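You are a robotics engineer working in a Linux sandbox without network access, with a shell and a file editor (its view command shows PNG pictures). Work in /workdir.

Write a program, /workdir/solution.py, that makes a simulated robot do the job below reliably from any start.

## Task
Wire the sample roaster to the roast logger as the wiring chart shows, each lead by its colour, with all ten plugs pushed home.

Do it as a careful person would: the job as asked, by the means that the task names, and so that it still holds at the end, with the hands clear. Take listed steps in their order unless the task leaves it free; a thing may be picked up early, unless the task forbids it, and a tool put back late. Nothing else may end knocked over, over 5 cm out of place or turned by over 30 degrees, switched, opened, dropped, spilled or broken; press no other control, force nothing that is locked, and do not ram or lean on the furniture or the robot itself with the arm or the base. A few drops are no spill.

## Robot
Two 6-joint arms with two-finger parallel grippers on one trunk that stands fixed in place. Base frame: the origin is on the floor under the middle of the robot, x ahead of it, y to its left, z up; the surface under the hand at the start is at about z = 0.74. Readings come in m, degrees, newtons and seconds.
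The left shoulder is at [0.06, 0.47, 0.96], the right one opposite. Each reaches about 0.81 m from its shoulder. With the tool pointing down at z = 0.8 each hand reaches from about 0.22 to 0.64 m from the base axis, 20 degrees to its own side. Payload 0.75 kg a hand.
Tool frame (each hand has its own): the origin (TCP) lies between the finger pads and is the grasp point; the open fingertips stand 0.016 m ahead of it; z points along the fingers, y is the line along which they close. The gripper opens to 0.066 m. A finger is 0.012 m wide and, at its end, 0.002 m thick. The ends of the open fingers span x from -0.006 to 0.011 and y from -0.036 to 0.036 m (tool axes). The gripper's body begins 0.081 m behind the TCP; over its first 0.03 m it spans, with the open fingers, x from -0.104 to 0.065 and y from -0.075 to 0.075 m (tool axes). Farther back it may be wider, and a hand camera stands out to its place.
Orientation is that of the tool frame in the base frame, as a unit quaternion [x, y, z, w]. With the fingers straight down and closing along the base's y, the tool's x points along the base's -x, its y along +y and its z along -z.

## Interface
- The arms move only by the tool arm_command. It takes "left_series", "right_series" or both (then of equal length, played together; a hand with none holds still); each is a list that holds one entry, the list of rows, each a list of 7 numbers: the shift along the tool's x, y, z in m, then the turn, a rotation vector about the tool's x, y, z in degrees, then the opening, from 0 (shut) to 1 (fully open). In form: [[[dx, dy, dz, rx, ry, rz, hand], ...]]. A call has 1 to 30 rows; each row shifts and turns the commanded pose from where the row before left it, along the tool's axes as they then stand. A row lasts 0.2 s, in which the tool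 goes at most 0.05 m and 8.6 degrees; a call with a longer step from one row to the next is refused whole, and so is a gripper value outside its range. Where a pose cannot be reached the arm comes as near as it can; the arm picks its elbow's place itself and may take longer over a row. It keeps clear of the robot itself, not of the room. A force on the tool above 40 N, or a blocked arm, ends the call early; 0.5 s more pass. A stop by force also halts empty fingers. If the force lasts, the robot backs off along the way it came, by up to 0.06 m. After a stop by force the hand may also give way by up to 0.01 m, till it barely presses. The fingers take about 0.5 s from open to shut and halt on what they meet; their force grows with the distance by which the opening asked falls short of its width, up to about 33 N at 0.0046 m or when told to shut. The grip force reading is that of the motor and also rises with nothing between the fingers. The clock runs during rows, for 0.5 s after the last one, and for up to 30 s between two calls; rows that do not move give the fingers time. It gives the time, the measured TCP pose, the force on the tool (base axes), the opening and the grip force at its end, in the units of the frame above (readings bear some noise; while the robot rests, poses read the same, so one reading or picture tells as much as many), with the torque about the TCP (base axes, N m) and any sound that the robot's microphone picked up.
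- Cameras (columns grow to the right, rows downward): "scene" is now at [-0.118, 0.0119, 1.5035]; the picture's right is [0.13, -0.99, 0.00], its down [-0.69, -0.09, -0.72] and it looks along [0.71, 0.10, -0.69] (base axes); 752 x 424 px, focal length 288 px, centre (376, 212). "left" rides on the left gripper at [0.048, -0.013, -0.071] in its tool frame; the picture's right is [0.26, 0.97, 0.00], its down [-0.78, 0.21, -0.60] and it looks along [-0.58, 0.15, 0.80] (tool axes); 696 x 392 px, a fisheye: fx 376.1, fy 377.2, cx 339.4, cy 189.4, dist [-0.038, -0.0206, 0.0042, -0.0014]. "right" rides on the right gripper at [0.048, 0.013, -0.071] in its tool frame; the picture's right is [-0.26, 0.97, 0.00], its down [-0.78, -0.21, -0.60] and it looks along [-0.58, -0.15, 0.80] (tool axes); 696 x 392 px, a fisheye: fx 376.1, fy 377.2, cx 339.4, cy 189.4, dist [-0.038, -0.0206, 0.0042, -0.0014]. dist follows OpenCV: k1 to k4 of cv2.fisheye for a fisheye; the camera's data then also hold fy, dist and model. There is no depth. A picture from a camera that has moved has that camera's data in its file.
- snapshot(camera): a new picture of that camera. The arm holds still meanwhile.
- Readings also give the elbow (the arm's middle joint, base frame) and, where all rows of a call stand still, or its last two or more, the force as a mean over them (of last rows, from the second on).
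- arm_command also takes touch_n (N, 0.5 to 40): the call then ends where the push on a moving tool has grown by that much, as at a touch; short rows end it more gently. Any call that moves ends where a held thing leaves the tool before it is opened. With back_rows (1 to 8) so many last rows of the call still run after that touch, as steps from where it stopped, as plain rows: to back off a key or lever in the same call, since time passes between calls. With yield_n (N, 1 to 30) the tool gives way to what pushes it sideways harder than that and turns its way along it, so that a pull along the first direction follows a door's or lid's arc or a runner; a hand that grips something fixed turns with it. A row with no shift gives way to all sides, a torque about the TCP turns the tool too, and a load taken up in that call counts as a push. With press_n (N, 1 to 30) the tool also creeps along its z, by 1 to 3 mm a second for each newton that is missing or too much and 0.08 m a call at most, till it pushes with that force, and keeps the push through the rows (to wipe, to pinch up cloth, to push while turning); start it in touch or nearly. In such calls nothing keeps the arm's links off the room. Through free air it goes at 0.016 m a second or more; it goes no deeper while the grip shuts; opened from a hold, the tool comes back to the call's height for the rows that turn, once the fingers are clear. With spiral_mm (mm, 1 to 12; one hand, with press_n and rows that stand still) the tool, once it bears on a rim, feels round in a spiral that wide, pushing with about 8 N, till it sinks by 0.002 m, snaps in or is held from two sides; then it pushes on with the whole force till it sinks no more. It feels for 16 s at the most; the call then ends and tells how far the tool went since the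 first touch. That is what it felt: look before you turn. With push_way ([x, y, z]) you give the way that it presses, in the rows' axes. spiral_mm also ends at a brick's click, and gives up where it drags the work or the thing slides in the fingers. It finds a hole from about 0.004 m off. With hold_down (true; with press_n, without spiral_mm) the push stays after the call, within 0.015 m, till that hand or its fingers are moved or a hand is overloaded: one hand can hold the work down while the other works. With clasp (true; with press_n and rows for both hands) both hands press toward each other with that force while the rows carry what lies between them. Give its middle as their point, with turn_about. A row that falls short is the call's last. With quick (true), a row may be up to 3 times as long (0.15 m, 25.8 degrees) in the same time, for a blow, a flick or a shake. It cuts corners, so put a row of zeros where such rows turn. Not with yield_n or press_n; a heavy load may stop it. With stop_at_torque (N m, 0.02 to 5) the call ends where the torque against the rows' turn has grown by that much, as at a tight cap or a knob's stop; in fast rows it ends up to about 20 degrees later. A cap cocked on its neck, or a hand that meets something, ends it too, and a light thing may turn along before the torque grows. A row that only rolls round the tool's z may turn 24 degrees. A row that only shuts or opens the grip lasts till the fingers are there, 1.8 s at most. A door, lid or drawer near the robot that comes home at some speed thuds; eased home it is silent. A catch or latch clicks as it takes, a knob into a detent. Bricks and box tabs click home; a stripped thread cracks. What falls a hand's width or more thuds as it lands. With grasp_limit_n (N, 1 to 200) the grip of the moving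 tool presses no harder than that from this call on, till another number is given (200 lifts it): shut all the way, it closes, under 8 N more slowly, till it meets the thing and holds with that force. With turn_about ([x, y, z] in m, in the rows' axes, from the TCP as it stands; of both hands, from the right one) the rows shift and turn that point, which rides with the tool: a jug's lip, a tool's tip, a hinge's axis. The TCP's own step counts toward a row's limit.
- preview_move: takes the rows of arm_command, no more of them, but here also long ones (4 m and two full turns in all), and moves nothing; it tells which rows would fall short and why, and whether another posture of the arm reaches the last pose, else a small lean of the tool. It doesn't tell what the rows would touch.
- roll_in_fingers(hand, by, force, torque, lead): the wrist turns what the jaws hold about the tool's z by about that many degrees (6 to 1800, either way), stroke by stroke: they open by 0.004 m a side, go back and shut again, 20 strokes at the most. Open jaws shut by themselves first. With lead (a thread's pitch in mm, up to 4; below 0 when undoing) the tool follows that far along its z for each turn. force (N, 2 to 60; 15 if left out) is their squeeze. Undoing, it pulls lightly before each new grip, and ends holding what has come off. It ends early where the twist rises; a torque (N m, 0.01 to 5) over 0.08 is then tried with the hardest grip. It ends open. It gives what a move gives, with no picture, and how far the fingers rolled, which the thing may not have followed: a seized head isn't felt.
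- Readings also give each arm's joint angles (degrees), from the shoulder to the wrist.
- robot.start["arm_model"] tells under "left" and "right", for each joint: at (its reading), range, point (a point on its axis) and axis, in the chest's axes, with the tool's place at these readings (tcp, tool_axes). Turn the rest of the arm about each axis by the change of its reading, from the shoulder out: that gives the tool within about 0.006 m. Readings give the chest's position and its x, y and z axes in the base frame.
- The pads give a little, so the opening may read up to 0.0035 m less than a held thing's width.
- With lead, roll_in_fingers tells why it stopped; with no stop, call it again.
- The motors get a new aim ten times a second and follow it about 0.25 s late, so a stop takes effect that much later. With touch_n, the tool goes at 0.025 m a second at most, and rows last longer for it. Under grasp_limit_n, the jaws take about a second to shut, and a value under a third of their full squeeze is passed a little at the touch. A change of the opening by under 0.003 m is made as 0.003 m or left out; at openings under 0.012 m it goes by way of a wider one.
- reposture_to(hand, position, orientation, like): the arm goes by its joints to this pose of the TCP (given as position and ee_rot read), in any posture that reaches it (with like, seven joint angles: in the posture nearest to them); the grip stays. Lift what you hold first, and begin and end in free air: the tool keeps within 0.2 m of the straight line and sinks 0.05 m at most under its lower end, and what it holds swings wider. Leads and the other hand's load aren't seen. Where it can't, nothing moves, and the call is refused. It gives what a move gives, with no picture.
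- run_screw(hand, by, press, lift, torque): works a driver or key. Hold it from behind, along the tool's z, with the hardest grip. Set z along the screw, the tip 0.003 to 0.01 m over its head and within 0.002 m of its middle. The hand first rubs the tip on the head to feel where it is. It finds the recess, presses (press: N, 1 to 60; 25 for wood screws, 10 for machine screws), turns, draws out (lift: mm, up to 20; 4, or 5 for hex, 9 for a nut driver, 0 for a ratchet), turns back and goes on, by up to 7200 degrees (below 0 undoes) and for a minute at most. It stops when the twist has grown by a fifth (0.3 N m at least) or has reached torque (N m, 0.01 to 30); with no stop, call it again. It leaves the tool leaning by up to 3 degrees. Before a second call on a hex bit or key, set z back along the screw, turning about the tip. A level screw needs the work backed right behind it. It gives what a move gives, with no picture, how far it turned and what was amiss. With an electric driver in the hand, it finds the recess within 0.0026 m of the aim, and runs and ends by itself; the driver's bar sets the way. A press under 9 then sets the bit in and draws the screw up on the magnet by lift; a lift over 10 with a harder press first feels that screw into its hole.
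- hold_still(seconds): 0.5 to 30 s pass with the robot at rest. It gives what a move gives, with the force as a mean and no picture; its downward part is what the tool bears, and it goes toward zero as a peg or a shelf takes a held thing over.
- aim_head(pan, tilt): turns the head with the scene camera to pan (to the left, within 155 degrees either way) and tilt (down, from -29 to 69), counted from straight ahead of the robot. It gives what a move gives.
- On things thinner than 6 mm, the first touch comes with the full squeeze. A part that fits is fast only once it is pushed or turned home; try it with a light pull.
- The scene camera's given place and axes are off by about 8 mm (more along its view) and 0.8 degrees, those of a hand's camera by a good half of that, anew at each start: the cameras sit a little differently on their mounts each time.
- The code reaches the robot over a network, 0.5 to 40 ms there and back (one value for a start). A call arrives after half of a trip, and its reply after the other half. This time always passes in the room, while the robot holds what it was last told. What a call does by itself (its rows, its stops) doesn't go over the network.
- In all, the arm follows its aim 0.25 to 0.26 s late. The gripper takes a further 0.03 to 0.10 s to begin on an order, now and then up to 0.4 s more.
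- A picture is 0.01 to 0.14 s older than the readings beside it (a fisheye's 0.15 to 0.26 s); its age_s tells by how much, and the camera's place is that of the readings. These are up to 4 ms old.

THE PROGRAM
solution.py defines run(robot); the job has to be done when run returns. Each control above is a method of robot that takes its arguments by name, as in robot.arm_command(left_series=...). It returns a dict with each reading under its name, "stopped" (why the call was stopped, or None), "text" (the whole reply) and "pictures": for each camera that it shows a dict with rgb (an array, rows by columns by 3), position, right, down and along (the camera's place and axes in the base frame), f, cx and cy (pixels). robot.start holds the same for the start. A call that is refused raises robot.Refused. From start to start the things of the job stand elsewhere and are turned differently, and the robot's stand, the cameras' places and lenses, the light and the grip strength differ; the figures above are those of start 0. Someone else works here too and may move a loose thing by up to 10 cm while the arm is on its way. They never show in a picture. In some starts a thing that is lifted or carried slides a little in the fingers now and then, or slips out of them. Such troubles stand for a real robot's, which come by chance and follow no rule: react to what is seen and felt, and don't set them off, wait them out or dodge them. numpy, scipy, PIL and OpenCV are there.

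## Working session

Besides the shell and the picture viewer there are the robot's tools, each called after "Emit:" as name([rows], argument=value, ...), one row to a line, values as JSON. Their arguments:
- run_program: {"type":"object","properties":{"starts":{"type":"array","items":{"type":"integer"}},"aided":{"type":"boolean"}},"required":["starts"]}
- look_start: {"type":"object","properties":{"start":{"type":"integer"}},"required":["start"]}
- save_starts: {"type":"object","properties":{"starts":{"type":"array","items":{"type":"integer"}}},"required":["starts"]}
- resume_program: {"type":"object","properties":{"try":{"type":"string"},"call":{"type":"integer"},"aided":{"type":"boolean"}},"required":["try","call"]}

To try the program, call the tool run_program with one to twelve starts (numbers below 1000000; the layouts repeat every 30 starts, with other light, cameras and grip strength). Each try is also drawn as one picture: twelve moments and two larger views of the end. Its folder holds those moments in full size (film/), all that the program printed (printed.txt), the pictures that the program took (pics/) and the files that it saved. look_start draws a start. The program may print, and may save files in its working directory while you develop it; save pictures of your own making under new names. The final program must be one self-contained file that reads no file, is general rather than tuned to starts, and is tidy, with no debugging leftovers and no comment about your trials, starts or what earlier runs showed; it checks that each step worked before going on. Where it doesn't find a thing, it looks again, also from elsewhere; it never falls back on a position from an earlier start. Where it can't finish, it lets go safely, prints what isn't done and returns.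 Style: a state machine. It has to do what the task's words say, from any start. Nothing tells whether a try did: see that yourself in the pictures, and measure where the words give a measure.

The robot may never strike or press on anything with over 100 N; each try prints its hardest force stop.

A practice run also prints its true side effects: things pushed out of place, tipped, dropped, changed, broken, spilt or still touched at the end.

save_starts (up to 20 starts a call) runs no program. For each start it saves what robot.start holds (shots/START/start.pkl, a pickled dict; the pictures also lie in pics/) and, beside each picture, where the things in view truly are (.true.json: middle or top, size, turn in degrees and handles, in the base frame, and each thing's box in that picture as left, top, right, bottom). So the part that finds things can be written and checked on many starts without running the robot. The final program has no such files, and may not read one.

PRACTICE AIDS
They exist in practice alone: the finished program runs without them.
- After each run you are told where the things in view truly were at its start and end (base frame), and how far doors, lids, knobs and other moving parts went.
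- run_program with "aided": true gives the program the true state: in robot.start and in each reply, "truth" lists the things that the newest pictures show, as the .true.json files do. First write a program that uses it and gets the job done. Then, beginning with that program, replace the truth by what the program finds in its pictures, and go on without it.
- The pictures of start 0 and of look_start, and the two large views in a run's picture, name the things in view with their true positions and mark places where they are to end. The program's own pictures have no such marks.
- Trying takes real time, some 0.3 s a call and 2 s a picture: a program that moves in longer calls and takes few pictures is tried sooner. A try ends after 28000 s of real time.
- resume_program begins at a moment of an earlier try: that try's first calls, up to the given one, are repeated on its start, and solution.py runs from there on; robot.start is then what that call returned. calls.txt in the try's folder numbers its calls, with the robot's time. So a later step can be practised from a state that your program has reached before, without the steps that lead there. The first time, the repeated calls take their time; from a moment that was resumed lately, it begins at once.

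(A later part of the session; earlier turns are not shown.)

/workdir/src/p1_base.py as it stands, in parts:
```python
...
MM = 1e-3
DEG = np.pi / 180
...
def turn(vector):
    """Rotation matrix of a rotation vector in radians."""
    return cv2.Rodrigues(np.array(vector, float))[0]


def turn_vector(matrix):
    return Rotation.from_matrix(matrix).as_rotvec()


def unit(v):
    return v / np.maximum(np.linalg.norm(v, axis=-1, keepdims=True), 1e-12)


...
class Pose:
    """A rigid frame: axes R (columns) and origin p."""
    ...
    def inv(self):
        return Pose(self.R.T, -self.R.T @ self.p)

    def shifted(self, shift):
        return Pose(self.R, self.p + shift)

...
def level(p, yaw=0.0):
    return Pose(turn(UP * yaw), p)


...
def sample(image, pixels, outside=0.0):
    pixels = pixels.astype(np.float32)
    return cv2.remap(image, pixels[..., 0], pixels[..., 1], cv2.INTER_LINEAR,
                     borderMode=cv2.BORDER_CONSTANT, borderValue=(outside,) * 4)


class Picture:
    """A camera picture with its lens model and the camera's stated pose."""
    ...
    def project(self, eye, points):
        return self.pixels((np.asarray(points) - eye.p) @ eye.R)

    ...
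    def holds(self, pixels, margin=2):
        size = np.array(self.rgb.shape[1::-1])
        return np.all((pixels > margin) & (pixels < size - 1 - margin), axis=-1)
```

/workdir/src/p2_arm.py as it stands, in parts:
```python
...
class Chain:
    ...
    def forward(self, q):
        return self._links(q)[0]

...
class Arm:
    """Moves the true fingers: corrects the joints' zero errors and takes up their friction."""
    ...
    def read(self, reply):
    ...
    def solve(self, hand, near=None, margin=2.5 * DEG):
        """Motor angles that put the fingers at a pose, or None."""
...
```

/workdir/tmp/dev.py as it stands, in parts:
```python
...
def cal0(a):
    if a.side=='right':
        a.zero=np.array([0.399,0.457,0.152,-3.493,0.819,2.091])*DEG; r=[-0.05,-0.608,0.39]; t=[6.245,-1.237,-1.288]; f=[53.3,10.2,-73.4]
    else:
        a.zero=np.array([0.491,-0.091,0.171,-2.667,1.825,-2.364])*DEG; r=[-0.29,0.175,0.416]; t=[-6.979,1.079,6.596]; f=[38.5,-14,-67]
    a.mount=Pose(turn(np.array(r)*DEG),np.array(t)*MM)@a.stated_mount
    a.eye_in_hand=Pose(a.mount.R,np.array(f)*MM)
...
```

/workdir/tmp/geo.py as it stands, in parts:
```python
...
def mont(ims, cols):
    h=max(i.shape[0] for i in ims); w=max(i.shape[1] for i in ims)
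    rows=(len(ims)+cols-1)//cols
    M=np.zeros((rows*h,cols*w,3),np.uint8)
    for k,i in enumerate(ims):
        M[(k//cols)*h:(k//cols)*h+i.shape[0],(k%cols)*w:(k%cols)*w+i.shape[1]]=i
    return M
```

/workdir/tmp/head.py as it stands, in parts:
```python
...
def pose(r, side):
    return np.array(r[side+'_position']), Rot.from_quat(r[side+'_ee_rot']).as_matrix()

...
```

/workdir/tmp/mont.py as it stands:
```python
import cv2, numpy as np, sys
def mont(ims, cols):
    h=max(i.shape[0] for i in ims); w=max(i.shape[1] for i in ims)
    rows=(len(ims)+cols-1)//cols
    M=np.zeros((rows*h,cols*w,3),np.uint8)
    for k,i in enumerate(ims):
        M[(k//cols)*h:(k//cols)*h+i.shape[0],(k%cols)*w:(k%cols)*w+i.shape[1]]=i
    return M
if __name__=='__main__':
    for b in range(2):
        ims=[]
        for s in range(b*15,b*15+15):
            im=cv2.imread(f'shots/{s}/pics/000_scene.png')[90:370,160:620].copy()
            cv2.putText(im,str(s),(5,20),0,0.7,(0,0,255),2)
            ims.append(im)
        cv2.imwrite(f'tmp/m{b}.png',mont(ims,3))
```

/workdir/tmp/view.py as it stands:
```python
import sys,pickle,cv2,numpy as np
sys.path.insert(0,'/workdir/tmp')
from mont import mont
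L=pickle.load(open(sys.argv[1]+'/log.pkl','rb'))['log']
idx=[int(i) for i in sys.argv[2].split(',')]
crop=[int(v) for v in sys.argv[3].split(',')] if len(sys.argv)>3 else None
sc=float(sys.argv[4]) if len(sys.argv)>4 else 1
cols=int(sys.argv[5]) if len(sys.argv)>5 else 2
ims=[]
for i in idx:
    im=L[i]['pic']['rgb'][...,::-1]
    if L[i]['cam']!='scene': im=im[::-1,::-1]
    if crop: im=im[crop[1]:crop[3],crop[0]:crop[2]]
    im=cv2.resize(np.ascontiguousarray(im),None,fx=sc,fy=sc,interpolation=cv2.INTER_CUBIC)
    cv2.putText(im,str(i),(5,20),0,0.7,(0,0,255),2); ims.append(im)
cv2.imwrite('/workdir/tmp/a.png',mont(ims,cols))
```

View /workdir/tmp/a.png

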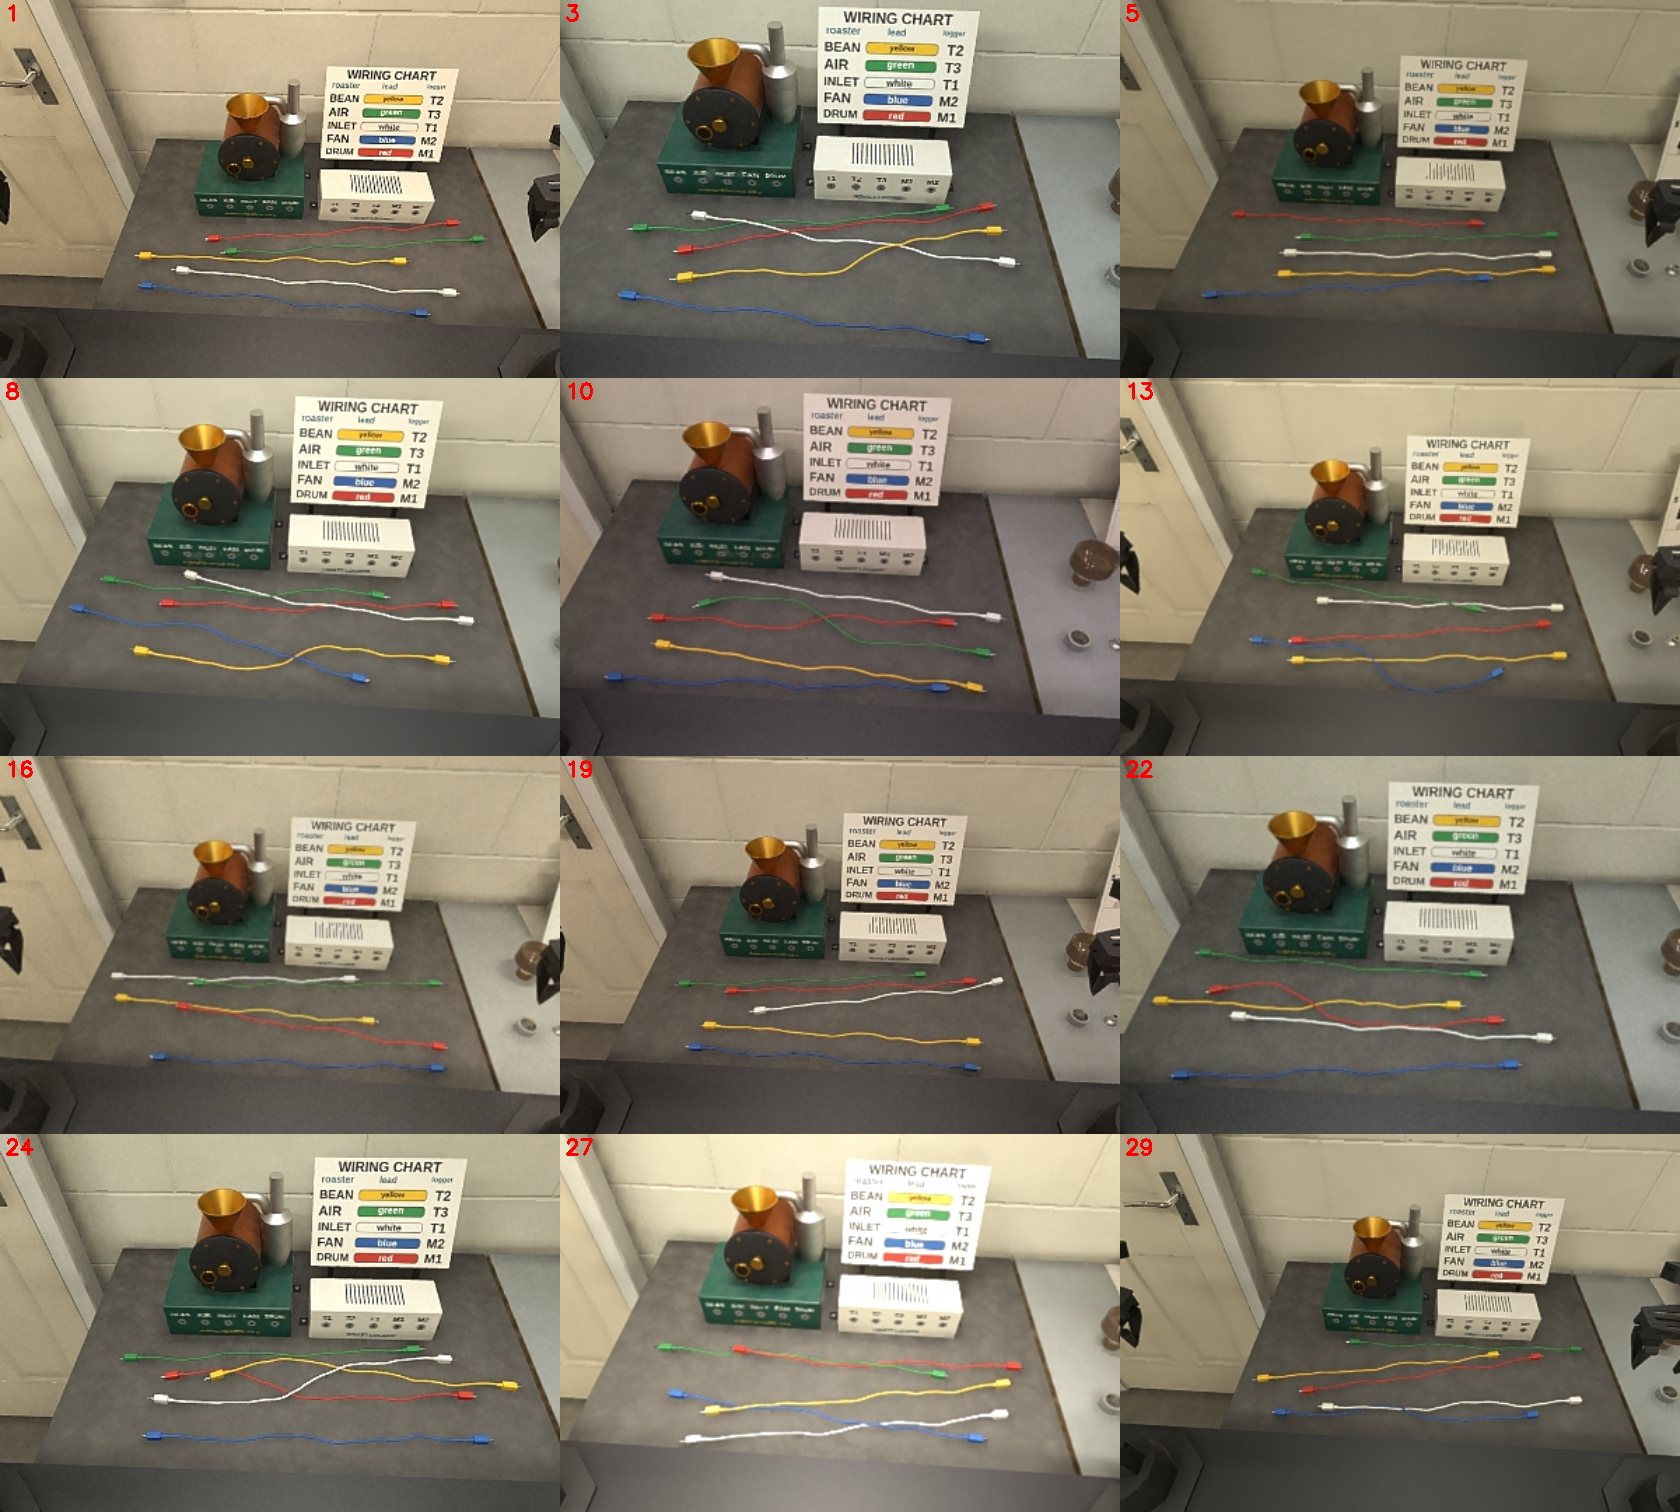

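View /workdir/tmp/b.png

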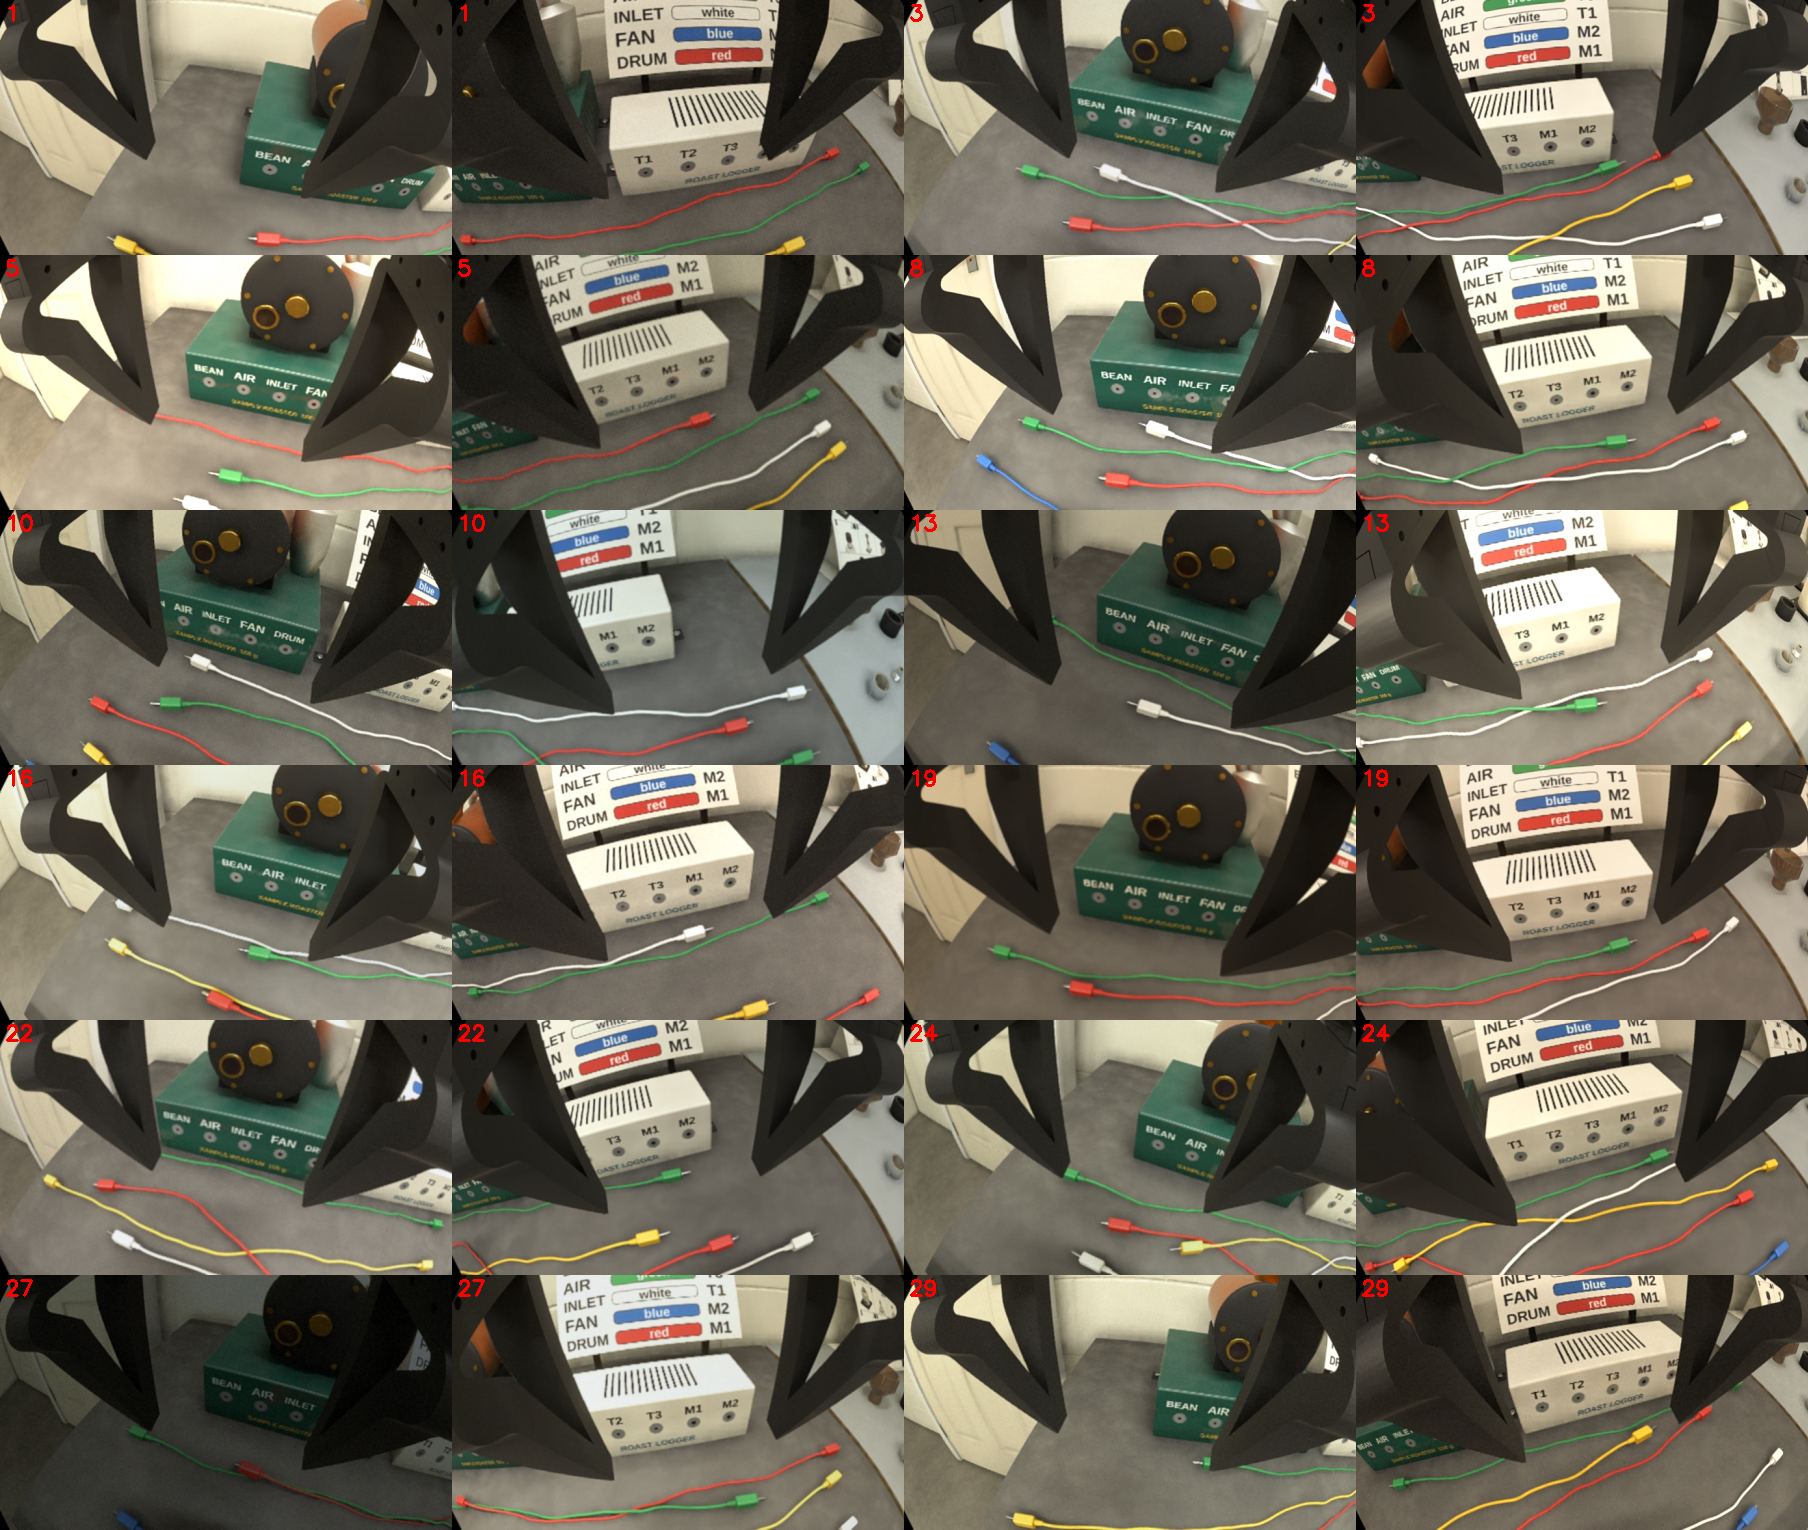

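```bash
cd /workdir; cat > tmp/lib.py <<'EOF'
import sys,pickle,glob,os
sys.path.insert(0,'/workdir/tmp')
for _f in sorted(glob.glob('/workdir/src/p*.py')): exec(open(_f).read())
from mont import mont
from plot import plot
np.set_printoptions(suppress=True, linewidth=170, precision=2)
def load(run): return pickle.load(open(f'/workdir/runs/{run}/log.pkl','rb'))
def bgr(x): return np.ascontiguousarray(np.clip(x,0,255).astype(np.uint8)[...,::-1]) if x.ndim==3 else cv2.cvtColor(np.clip(x,0,255).astype(np.uint8),cv2.COLOR_GRAY2BGR)
def save(im,n='a'): cv2.imwrite(f'/workdir/tmp/{n}.png',im)
S14=[1,3,5,8,10,13,16,19,22,24,27,29]
EOF
cat > tmp/an6.py <<'EOF'
from lib import *
ims=[]
for s in S14:
    D=load(f'014_start{s}'); 
    for l in D['log']:
        p=Picture(l['pic'])
        X=np.stack(np.broadcast_arrays(np.arange(0.62,0.2,-0.002)[:,None],np.arange(0.6,-0.5,-0.002)[None],0.75),-1)
        top=sample(p.rgb,p.project(p.pose,X))
        ok=top.sum(2)>0
        if l['cam']=='scene': grey=np.median(top[60:180,100:450].reshape(-1,3),0)
        else: grey=np.median(p.rgb[:70,200:500].reshape(-1,3),0)
        N=p.rgb/grey
        out=[]
        for name,d in dict(yellow=(1,.8,-1.8),green=(-1,1.5,-.5),red=(2,-1,-1),blue=(-1.2,0,1.2),white=(1,1,1)).items():
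            best=None
            if l['cam']=='scene':
              for t in l['truth']:
                if t['name']==name+' plug':
                    u,v=p.project(p.pose,t['centre']).astype(int); W=cv2.blur(N,(3,2))[v-7:v+8,u-7:u+8].reshape(-1,3)
                    sc=W.min(1) if name=='white' else W@np.array(d); best=W[sc.argmax()]
            else:
                W=cv2.blur(N,(7,7))[:110].reshape(-1,3); sc=W.min(1) if name=='white' else W@np.array(d); best=W[sc.argmax()]
            out.append(best)
        print(s,l['cam'][0],grey,*out)
EOF
cd tmp; python an6.py
```

```text
1 s [105.21  94.59  80.72] [2.42 2.43 1.11] [0.87 1.7  1.17] [2.21 0.94 0.9 ] [0.79 1.21 2.03] [2.42 2.7  2.99]
1 l [135. 126. 111.] [1.68 1.43 0.47] [0.8  1.47 1.04] [1.79 0.76 0.72] [0.34 0.65 0.59] [1.81 1.86 1.83]
1 r [94. 88. 77.] [2.17 1.82 0.55] [0.73 1.47 0.96] [2.3  0.81 0.71] [0.3  0.62 0.55] [1.7  1.77 1.88]
3 s [100.61  98.27  91.16] [2.42 2.11 0.74] [0.77 1.56 1.01] [2.02 0.76 0.69] [0.68 1.04 1.78] [2.52 2.59 2.76]
3 l [128. 117. 108.] [1.64 0.67 0.62] [0.79 1.36 0.99] [1.73 0.75 0.71] [1.46 1.82 1.75] [1.64 1.73 1.63]
3 r [114. 107.  96.] [2.11 1.84 0.58] [0.71 1.19 0.86] [2.07 1.79 0.56] [2.23 2.38 2.65] [2.24 2.38 2.64]
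5 s [83.31 77.58 65.57] [2.58 2.19 0.8 ] [0.83 1.59 1.08] [2.09 0.86 0.82] [0.79 1.21 2.11] [2.73 2.86 3.03]
5 l [178. 167. 143.] [1.18 0.6  0.57] [0.76 1.45 0.97] [1.18 0.6  0.57] [1.43 1.52 1.78] [1.43 1.53 1.78]
5 r [94. 91. 79.] [2.2  1.84 0.57] [0.64 1.37 0.84] [2.22 1.85 0.58] [2.21 2.3  2.46] [2.23 2.32 2.48]
8 s [105.91 100.91  91.01] [2.39 2.18 0.89] [0.9  1.68 1.14] [2.13 0.87 0.82] [0.84 1.29 2.13] [2.41 2.53 2.71]
8 l [156. 146. 133.] [1.59 0.65 0.59] [0.8  1.35 0.99] [1.59 0.65 0.59] [0.64 1.14 1.91] [1.47 1.56 1.68]
8 r [128. 119. 105.] [1.95 1.97 0.99] [0.76 1.6  1.03] [1.56 0.77 0.72] [1.98 2.12 2.36] [1.99 2.14 2.36]
10 s [89.21 79.56 76.6 ] [2.57 2.21 0.82] [0.84 1.69 1.11] [2.12 0.81 0.75] [0.74 1.17 2.  ] [2.7  2.82 2.85]
10 l [112. 106.  95.] [1.97 1.71 0.57] [0.76 1.62 1.04] [2.08 0.79 0.7 ] [0.67 1.07 1.77] [1.8  1.87 1.98]
10 r [106. 103.  99.] [2.   0.82 0.77] [0.76 1.55 1.03] [2.   0.82 0.77] [2.18 2.36 2.46] [2.18 2.36 2.46]
13 s [101.65  93.75  80.04] [2.35 2.09 0.86] [0.86 1.6  1.11] [1.89 0.7  0.64] [0.78 1.25 2.09] [2.41 2.54 2.66]
13 l [93. 88. 78.] [0.53 1.22 0.71] [0.63 1.38 0.85] [1.16 1.11 1.03] [0.69 1.15 1.98] [2.48 2.57 2.64]
13 r [159. 147. 128.] [1.48 1.42 0.73] [0.76 1.52 1.  ] [1.53 0.64 0.58] [1.6  1.71 1.92] [1.6  1.71 1.92]
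16 s [105.86  97.23  83.06] [2.2  2.19 1.27] [0.91 1.67 1.19] [2.09 0.94 0.93] [0.74 1.15 1.94] [2.23 2.4  2.71]
16 l [141. 134. 119.] [1.44 0.98 0.44] [0.71 1.45 0.96] [1.61 0.67 0.6 ] [1.19 1.55 1.46] [1.67 1.79 1.55]
16 r [119. 111.  99.] [1.94 1.67 0.54] [0.64 1.37 0.87] [1.88 0.71 0.66] [0.3  0.6  0.53] [1.86 1.94 2.03]
19 s [96.87 86.9  76.54] [2.51 2.28 1.  ] [0.89 1.69 1.17] [1.96 0.78 0.74] [0.74 1.13 1.89] [2.55 2.74 2.89]
19 l [105.  94.  78.] [2.09 0.77 0.7 ] [0.77 1.69 1.05] [2.1  0.77 0.7 ] [0.8  1.71 1.09] [2.03 2.13 2.26]
19 r [124. 108.  93.] [1.54 0.77 0.73] [0.66 1.39 0.9 ] [1.54 0.77 0.73] [1.97 2.17 2.38] [1.97 2.17 2.38]
22 s [96.77 93.47 85.64] [2.51 2.22 0.89] [0.88 1.66 1.14] [2.16 0.87 0.8 ] [0.79 1.26 2.13] [2.56 2.67 2.75]
22 l [133. 124. 112.] [1.61 1.47 0.68] [0.77 1.62 1.08] [1.65 0.95 0.71] [1.79 1.94 2.17] [1.8  1.94 2.16]
22 r [109. 100.  89.] [2.24 2.1  0.85] [0.72 1.19 0.91] [1.9  0.73 0.67] [2.18 2.38 2.53] [2.18 2.38 2.53]
24 s [106.68 101.75  91.22] [2.38 2.17 0.88] [0.79 1.61 1.05] [2.13 0.82 0.76] [0.79 1.26 2.13] [2.39 2.51 2.75]
24 l [118. 112.  99.] [1.61 1.48 0.68] [0.8  1.32 0.98] [1.84 0.77 0.72] [1.68 1.81 2.  ] [1.89 1.97 1.93]
24 r [120. 110.  97.] [2.12 2.16 0.75] [2.12 2.17 0.76] [1.89 0.69 0.61] [0.74 1.23 2.08] [1.95 2.09 2.26]
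27 s [157.88 147.6  131.88] [1.36 1.25 0.62] [0.83 1.55 1.07] [1.57 0.68 0.62] [0.75 1.15 1.87] [1.62 1.73 1.93]
27 l [52. 52. 48.] [1.39 0.37 0.26] [0.78 1.29 0.92] [1.39 0.36 0.25] [0.58 1.05 1.76] [1.59 1.63 1.6 ]
27 r [126. 120. 103.] [1.55 1.39 0.58] [0.75 1.5  1.01] [1.95 0.76 0.7 ] [1.76 1.88 2.17] [1.77 1.88 2.17]
29 s [86.85 81.   71.6 ] [2.78 2.47 1.1 ] [0.69 1.42 0.93] [2.26 0.93 0.87] [0.81 1.31 2.26] [2.9  3.06 3.24]
29 l [119. 115.  99.] [1.88 1.63 0.56] [0.72 1.54 1.02] [1.68 0.83 0.82] [0.76 1.57 1.06] [1.71 1.68 1.57]
29 r [111. 101.  86.] [2.07 1.86 0.73] [0.63 1.46 0.89] [1.9  0.79 0.75] [0.82 1.35 2.31] [2.23 2.41 2.58]
```

```bash
cd /workdir; python tmp/view.py runs/007_start0 1,2,3,5 200,150,520,392 2.4
```

```text
(no output)
```

View /workdir/tmp/a.png

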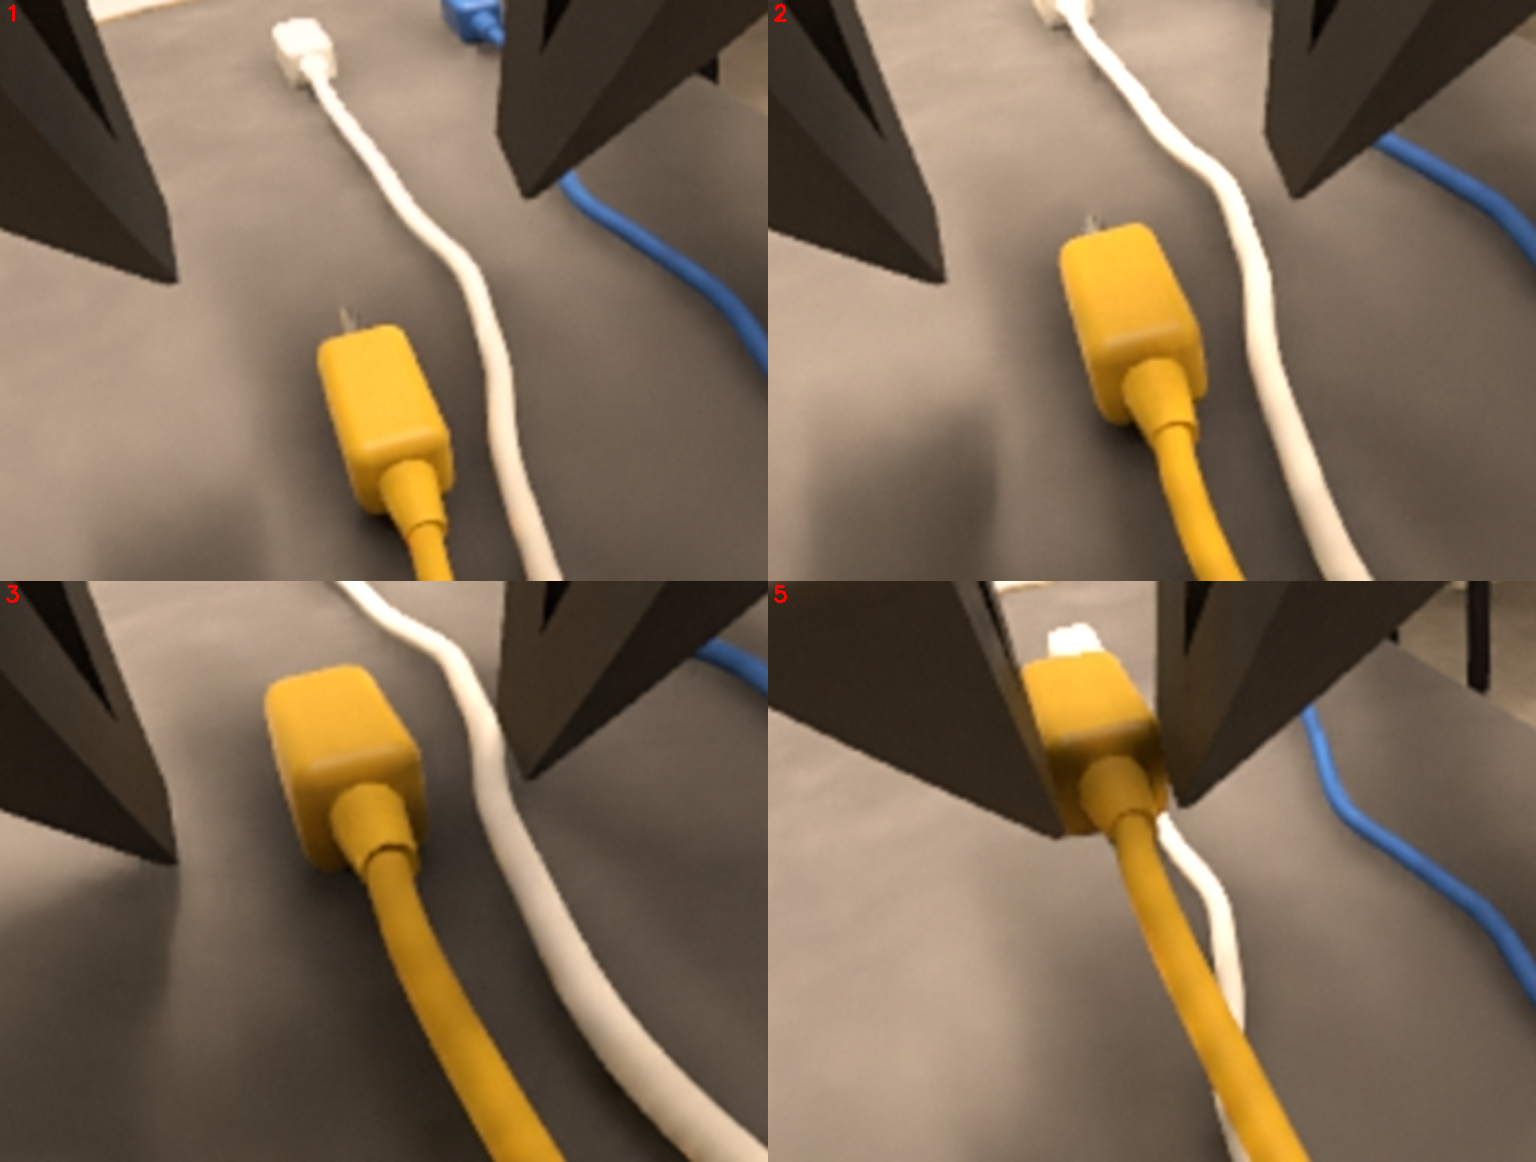

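```bash
cd /workdir; cat > src/p3_sight.py <<'EOF'
# ---------------------------------------------------------------- colours and outlines

HUES = {"yellow": (52, 1.4), "green": (139, 0.7), "red": (2, 1.25), "blue": (220, 1.1), "roaster": (170, 0.27)}


def tint(rgb, grey, colour):
    """How strongly pixels show a colour, with the bench's grey as the reference: about 1 at full."""
    r, g, b = np.moveaxis(rgb / grey, -1, 0)
    u, v = r - (g + b) / 2, 0.866 * (g - b)
    if colour == "white":
        full = min(2.2, 245 / grey.max())
        return (np.minimum(np.minimum(r, g), b) - 1 - np.maximum(np.hypot(u, v) - 0.35, 0)) / (full - 1)
    hue, full = HUES[colour]
    along = u * np.cos(hue * DEG) + v * np.sin(hue * DEG)
    across = v * np.cos(hue * DEG) - u * np.sin(hue * DEG)
    return np.maximum(along - 2.5 * np.maximum(np.abs(across) - 0.17 * along, 0), 0) / full


def rounded_box(half, radius):
    quarter = np.linspace(0, np.pi / 2, 4)
    corner = np.array([[np.sin(a), np.cos(a) * np.cos(b), np.cos(a) * np.sin(b)] for a in quarter for b in quarter])
    corner = np.array(half) - radius + radius * corner
    return np.concatenate([corner * signs for signs in itertools.product((-1, 1), repeat=3)])


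def rod(*rings):
    """A round body along x, given by (x, radius) pairs."""
    angles = np.arange(20) * np.pi / 10
    return np.array([[x, radius * np.cos(a), radius * np.sin(a)] for x, radius in rings for a in angles])


def hull(pixels):
    return cv2.convexHull(pixels.astype(np.float32))


def depth_inside(polygon, pixels):
    return np.array([cv2.pointPolygonTest(polygon, (float(u), float(v)), True) for u, v in pixels])


def outline(picture, eye, body, spacing=2.5):
    """Points of a convex body on its outline in the picture, with the outward normals there."""
    pixels = picture.project(eye, body)
    order = cv2.convexHull(pixels.astype(np.float32), returnPoints=False)[:, 0]
    order = np.r_[order, order[0]]
    sides = np.diff(pixels[order], axis=0)
    run = np.r_[0, np.cumsum(np.linalg.norm(sides, axis=1))]
    at = np.arange(0, run[-1], max(spacing, run[-1] / 200))
    points = np.stack([np.interp(at, run, column) for column in body[order].T], 1)
    normals = unit(sides[np.searchsorted(run, at, "right") - 1] @ [[0, -1], [1, 0]])
    outward = np.sum(normals * (picture.project(eye, points) - pixels.mean(0)), 1)
    return points, normals * np.sign(outward)[:, None]


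def falling_edges(field, pixels, normals, reach):
    """Along each normal: the offset and the size of the field's steepest fall."""
    steps = np.arange(-reach - 2, reach + 2.1, 0.5)
    values = sample(field, pixels[:, None] + steps[:, None] * normals[:, None], np.nan)
    fall = np.nan_to_num(values[:, :-4] - values[:, 4:], nan=-1.0)
    fall = ndimage.gaussian_filter1d(fall, 1.0, axis=1)
    best = np.clip((fall * (1 - 0.3 * (steps[2:-2] / reach) ** 2)).argmax(1), 1, fall.shape[1] - 2)
    before, peak, after = (fall[np.arange(len(best)), best + k] for k in (-1, 0, 1))
    fine = np.clip(0.5 * (before - after) / np.minimum(before - 2 * peak + after, -1e-6), -1, 1)
    return steps[best + 2] + 0.5 * fine, peak


def fit_outline(picture, field, bodies, eye_of, spread, reaches, covers=(), least=0.08):
    """Fit the view of convex bodies to a field that is high inside them.

    eye_of(x) is the camera's pose in the bodies' frame, spread the prior spread of x, covers the
    outlines of whatever hides them. Returns x and the share of the outline that was found.
    """
    x, share = np.zeros(len(spread)), 0.0
    for reach in reaches:
        eye, parts = eye_of(x), []
        hulls = [hull(picture.project(eye, body)) for body in bodies]
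        for k, body in enumerate(bodies):
            points, normals = outline(picture, eye, body)
            pixels = picture.project(eye, points)
            free = picture.holds(pixels, 4)
            for polygon in [*covers, *hulls[:k], *hulls[k + 1:]]:
                free &= depth_inside(polygon, pixels + normals) < -1.5
            parts.append((points[free], pixels[free], normals[free]))
        points, pixels, normals = map(np.concatenate, zip(*parts))
        if len(points) < 12:
            return x, 0.0
        offsets, falls = falling_edges(field, pixels, normals, reach)
        weights = np.clip(falls / least - 0.5, 0, 1)
        found = pixels + offsets[:, None] * normals
        scale = max(reach / 4, 0.6)

        def misses(x):
            return np.sum((picture.project(eye_of(x), points) - found) * normals, 1)

        for _ in range(4):
            miss = misses(x)
            J = np.stack([(misses(x + 1e-5 * step) - miss) / 1e-5 for step in np.eye(len(x))], 1)
            w = weights / (1 + (miss / scale) ** 2) / (3 * scale) ** 2
            x = x - np.linalg.solve(J.T @ (J * w[:, None]) + np.diag(spread ** -2.0), J.T @ (w * miss) + x / spread ** 2)
        share = np.mean((weights > 0.5) & (np.abs(misses(x)) < 1.2))
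    return x, share
EOF
cat >> tmp/lib.py <<'EOF'
exec(open('/workdir/tmp/dev.py').read())
class Fake:
    def __init__(s,D): s.start=D['start']
def draw(im,p,eye,bodies,sc,col=(0,0,255),sp=4):
    for b in bodies:
        P,N=outline(p,eye,b,sp)
        for u in p.project(eye,P):
            cv2.circle(im,tuple(np.round(((u+.5)*sc-.5)*16).astype(int).tolist()),12,col,-1,cv2.LINE_AA,4)
def big(p,sc,gamma=1): return cv2.resize(bgr(255*(p.rgb/255)**gamma),None,fx=sc,fy=sc,interpolation=cv2.INTER_CUBIC)
def around(im,u,sc,w,h,flip=True):
    c=cv2.getRectSubPix(im,(int(w*sc),int(h*sc)),(float(int(u[0]*sc)),float(int(u[1]*sc))))
    return np.ascontiguousarray(c[::-1,::-1]) if flip else c
EOF
cat > tmp/an7.py <<'EOF'
from lib import *
D=load('007_start0'); a=Arm(Fake(D),'right'); cal0(a)
V=[]
for l in D['log'][:4]:
    a.read(l['read']); p=Picture(l['pic']); grey=np.median(p.rgb[:100].reshape(-1,3),0)
    V.append((p,a.eye(),tint(p.rgb,grey,'yellow')))
def shape(s): return [rounded_box(s[:3]*MM,s[3]*MM),rod((-s[0]*MM,s[4]*MM),((-s[0]-s[6])*MM,s[5]*MM))]
s=np.array([13,7,7,2.5,4,3,10.]); P0=level([0.326,-0.063,0.747],-94*DEG)
place=lambda x: P0@Pose(turn(x[3:6]),x[:3])
X=[]
for p,eye,f in V:
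    x,sh=fit_outline(p,f,shape(s),lambda x:place(x).inv()@eye,np.array([.005,.005,.002,.01,.01,.1]),(25,14,8,4,3)); print(x[:3]*1e3,x[3:]/DEG,sh); X.append(x)
x=np.r_[np.mean(X,0),s,np.zeros(12)]
for reach in (8,5,3,2,2):
    T=[]
    eyes=lambda x:[place(x).inv()@v[1].shifted(x[13+3*k:16+3*k]*MM) for k,v in enumerate(V)]
    for (p,_,f),eye in zip(V,eyes(x)):
        B=shape(x[6:13]); H=[hull(p.project(eye,b)) for b in B]
        for k in (0,1):
            P,N=outline(p,eye,B[k]); u=p.project(eye,P); ok=p.holds(u,4)&(depth_inside(H[1-k],u+N)<-2)
            o,fall=falling_edges(f,u,N,reach); ok&=fall>0.1
            T.append(((u+o[:,None]*N)[ok],k))
    def res(x):
        B=shape(x[6:13]); E=[]; ey=eyes(x)
        for i,(u,k) in enumerate(T):
            E.append(depth_inside(hull(V[i//2][0].project(ey[i//2],B[k])),u))
        return np.r_[np.concatenate(E),x[13:]/0.3,(x[7]-7)*20]
    r=least_squares(res,x,loss='cauchy',f_scale=reach/4,diff_step=None,x_scale=np.r_[[1e-3]*3,[.01]*3,[1]*19],jac=lambda x:np.stack([(res(x+d)-res(x-d))/(2*d.sum()) for d in np.diag(np.r_[[5e-5]*3,[2e-3]*3,[.05]*19])],1),max_nfev=12); x=r.x
    print(x[:3]*1e3,x[3:6]/DEG,x[6:13],np.median(np.abs(r.fun)))
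print(x[13:].reshape(-1,3))
ims=[]
for (p,_,f),eye in zip(V,eyes(x)):
    im=big(p,4); draw(im,p,eye,shape(x[6:13])+[rod((.013,.00175),(.027,.00175))],4); ims.append(around(im,p.project(eye,[0,0,0]),4,110,150))
save(mont(ims,4))
EOF
cd tmp; python an7.py
```

```text
[ 5.67 -0.28  0.59] [-0.01 -0.01 -0.15] 1.0
[ 4.34 -0.8   0.93] [-0.15 -0.11 -0.53] 0.851063829787234
[ 3.21 -0.29  1.57] [-0.13 -0.16 -0.27] 0.81
[ 3.22 -1.51 -1.07] [-0.2  -0.24 -0.43] 0.912621359223301
[ 4.82 -0.65  0.45] [-0.99  0.55 -0.56] [14.13  7.01  7.16  2.9   4.06  2.74 10.85] 0.1694644778897086
[ 4.52 -0.53  0.84] [-1.05 -0.44 -0.5 ] [14.01  7.01  7.01  2.87  4.09  2.68 10.78] 0.17755423582035065
[ 4.2  -0.37  1.25] [-1.02  0.07 -0.56] [14.14  7.    7.    2.89  4.08  2.64 11.01] 0.14124032574704593
[ 4.11 -0.32  1.34] [-0.99  0.34 -0.57] [14.18  7.    7.02  2.91  4.04  2.7  10.83] 0.13448382883440635
[ 4.14 -0.33  1.33] [-0.99  0.39 -0.59] [14.19  7.    7.03  2.92  4.07  2.68 10.96] 0.13694518452972093
[[-0.12  0.03 -0.01]
 [ 0.65  1.1   1.24]
 [ 0.02 -0.11 -0.02]
 [ 1.27  0.02  2.82]]
```

View /workdir/tmp/a.png

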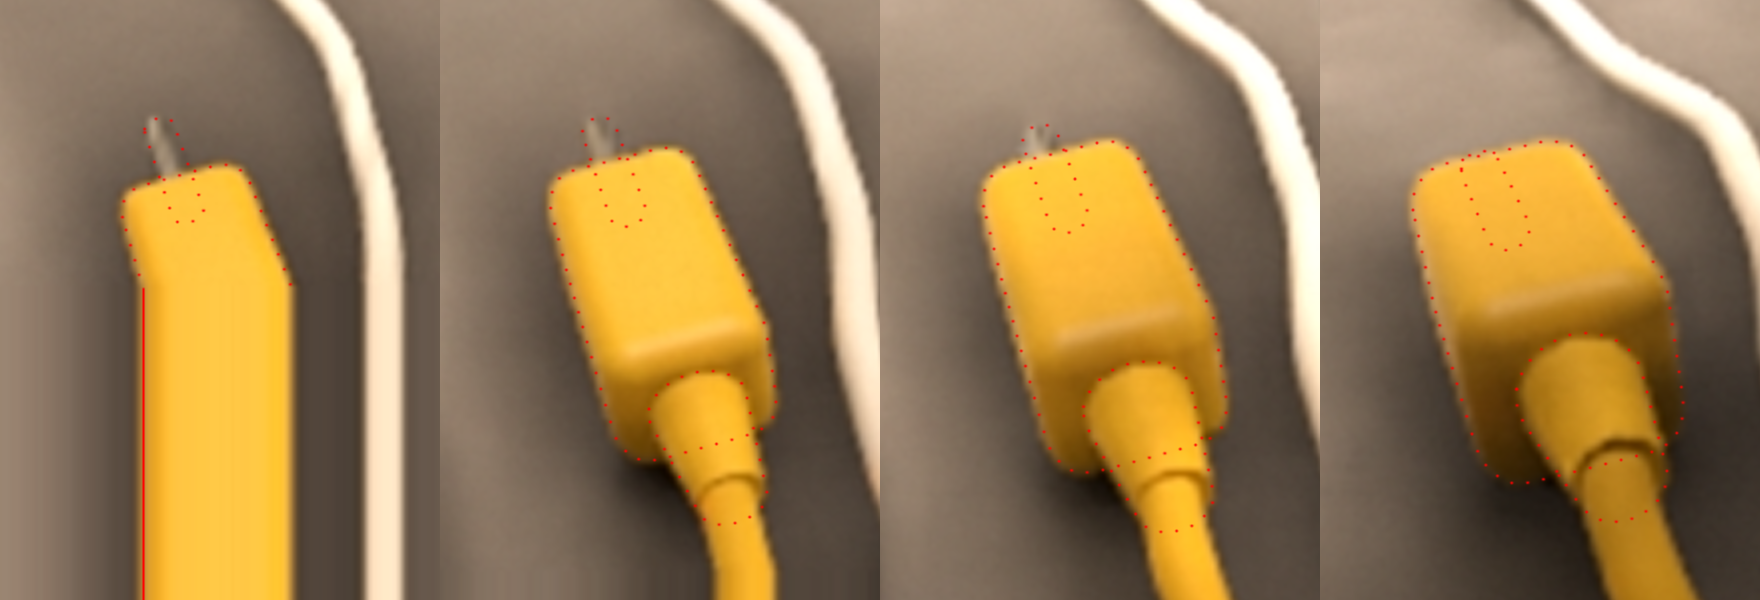

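```bash
cd /workdir/tmp; cat > an8.py <<'EOF'
from lib import *
for run in ('007_start0','011_start0'):
  D=load(run); a=Arm(Fake(D),'right'); cal0(a)
  for l in D['log'][:7]:
    if l['cam']!='right': continue
    a.read(l['read']); p=Picture(l['pic'])
    e=a.chain.forward(a.q)@a.stated_mount
    print((p.pose.p-e.p)*1000, turn_vector(p.pose.R@e.R.T)/DEG, l['pic'].get('age_s'), l['pic']['position'], l['pic']['right'], a.q/DEG)
EOF
python an8.py; cat ../runs/007_start0/printed.txt | head -14
```

```text
[ 0.27 -1.75  0.12] [-0.    0.21  0.1 ] 0.216 [0.34 0.02 0.88] [ 0.96 -0.28  0.06] [ 61.56  57.6   42.25  -8.68 106.1  153.54]
[ 0.08 -1.88 -0.09] [-0.07  0.2  -0.05] 0.198 [0.34 0.03 0.84] [ 0.96 -0.28  0.06] [ 61.63  60.6   43.73  -8.46 101.06 154.26]
[ 0.08 -1.89  0.25] [0.02 0.14 0.03] 0.211 [0.34 0.03 0.83] [ 0.96 -0.28  0.06] [ 61.68  62.24  43.85  -8.4   99.21 154.66]
[-0.22 -2.17  0.44] [0.01 0.1  0.03] 0.203 [0.34 0.02 0.8 ] [ 0.96 -0.29  0.06] [ 61.54  65.2   43.32  -8.16  97.84 155.03]
[-0.2  -1.72 -0.1 ] [0.02 0.16 0.11] 0.207 [0.34 0.03 0.81] [ 0.96 -0.29  0.06] [ 61.65  64.53  43.55  -8.17  97.72 155.2 ]
[ 0.44 -1.63  0.62] [ 0.08  0.21 -0.02] 0.209 [0.34 0.02 0.85] [ 0.96 -0.28  0.05] [ 61.7   60.6   43.16  -8.62 102.59 153.66]
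[-0.25 -0.59  0.33] [-0.05 -0.04  0.06] 0.225 [0.38 0.04 0.86] [0.22 0.96 0.15] [ 59.11  57.93  47.07 -27.87  60.59  69.87]
[ 0.14 -1.45  0.2 ] [-0.02  0.19 -0.01] 0.197 [0.34 0.02 0.8 ] [ 0.96 -0.28  0.06] [ 61.87  64.72  44.    -8.47  97.75 154.75]
[-0.21 -0.45  0.64] [ 0.04 -0.1  -0.01] 0.206 [0.39 0.02 0.86] [0.24 0.84 0.48] [ 53.94  46.82  71.07 -24.26  30.5   78.3 ]
[ 0.12 -0.1   0.54] [-0.04 -0.01 -0.1 ] 0.21 [0.41 0.02 0.84] [0.23 0.85 0.48] [ 52.82  51.72  65.91 -22.97  29.92  75.47]
[-0.17 -0.31  0.66] [ 0.03 -0.04 -0.03] 0.201 [0.42 0.02 0.84] [0.23 0.85 0.48] [ 51.54  53.79  61.67 -20.34  31.67  71.87]
[-0.03 -0.33  0.47] [-0.09 -0.01 -0.01] 0.219 [0.43 0.03 0.84] [0.24 0.86 0.44] [ 50.88  57.6   53.57 -13.43  37.98  64.42]
[ 0.13 -0.03  0.32] [-0.11 -0.1  -0.1 ] 0.202 [0.43 0.03 0.84] [0.23 0.87 0.44] [ 50.74  57.57  53.62 -12.6   38.05  63.15]
[ 0.13 -0.36  0.83] [ 0.04  0.03 -0.04] 0.217 [0.42 0.02 0.87] [0.23 0.87 0.43] [ 51.68  52.42  56.84 -12.95  40.67  63.62]
0.08 n 2 t 6.1 err [-0.52 -0.69 -1.29] [-0.15 -0.1  -0.29] F [ -7.5 -13.2   0.8] w 0.04 aim-q [-0.17  0.89 -0.82  0.24  0.46 -0.17] None
end n 3 t 6.8 err [ 0.06 -0.08  0.09] [ 0.03 -0.13 -0.38] F [ -8.5 -16.6   1.8] w 0.04 aim-q [-0.11  0.87 -0.83  0.17  0.46 -0.6 ] None
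0.04 n 5 t 9.0 err [ 0.77 -0.54 -2.46] [0.02 0.32 0.05] F [0.7 0.3 3.2] w 0.04 aim-q [0.02 0.58 0.19 0.09 0.01 0.12] None
   n 6 t 9.7 err [-0.31 -2.91 -2.56] [-0.8   0.32  0.06] F [-1.5 -2.5 -2.8] w 0.04 aim-q [ 0.2  -1.13  0.04 -0.09  0.1   0.31] None
   n 7 t 10.4 err [1.49 2.82 0.05] [ 0.45 -0.3   0.02] F [ 1.8  2.3 -4.8] w 0.04 aim-q [ 0.19 -1.56  0.34  0.3  -0.17  0.31] None
   n 8 t 11.2 err [0.72 2.11 1.03] [ 0.61 -0.3   0.04] F [ 6.  10.3 -5.4] w 0.04 aim-q [ 0.17 -1.41  0.45  0.21  0.24  0.23] None
end n 8 t 11.2 err [0.72 2.11 1.03] [ 0.61 -0.3   0.04] F [ 6.  10.3 -5.4] w 0.04 aim-q [ 0.17 -1.41  0.45  0.21  0.24  0.23] None
0.02 n 10 t 12.8 err [-0.17  1.97  0.04] [ 0.06 -0.11 -0.16] F [ -8.2 -14.4   2.5] w 0.04 aim-q [ 0.1  -0.33  1.44  0.12 -0.63  0.12] None
   n 11 t 13.5 err [-0.38 -1.79 -3.44] [-0.37  0.31 -0.23] F [11.1 19.9 -6.5] w 0.04 aim-q [ 0.02 -1.95  1.39  0.02 -0.69 -0.2 ] None
   n 12 t 14.2 err [ 0.24 -1.13 -0.19] [-0.28 -0.02  0.1 ] F [ 9.9 18.1 -5.6] w 0.04 aim-q [ 0.22 -1.94  1.3  -0.01 -0.71 -0.05] None
   n 13 t 14.9 err [0.66 2.69 3.62] [ 0.72 -0.38  0.09] F [-0.3 -0.8 -4.6] w 0.04 aim-q [ 0.13 -1.5   0.6   0.29 -0.41  0.19] None
end n 13 t 14.9 err [0.66 2.69 3.62] [ 0.72 -0.38  0.09] F [-0.3 -0.8 -4.6] w 0.04 aim-q [ 0.13 -1.5   0.6   0.29 -0.41  0.19] None
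0.0 n 15 t 16.5 err [0.67 2.12 3.37] [ 0.89 -0.27 -0.14] F [ -7.3 -14.9   3.9] w 0.04 aim-q [-0.05  0.48  0.05  0.01 -0.05  0.06] None
   n 16 t 17.2 err [ 0.83  0.52 -0.45] [ 0.07 -0.02  0.12] F [ -9.6 -16.    2.8] w 0.04 aim-q [-0.05  0.26  0.43 -0.14 -0.11 -0.03] None
```

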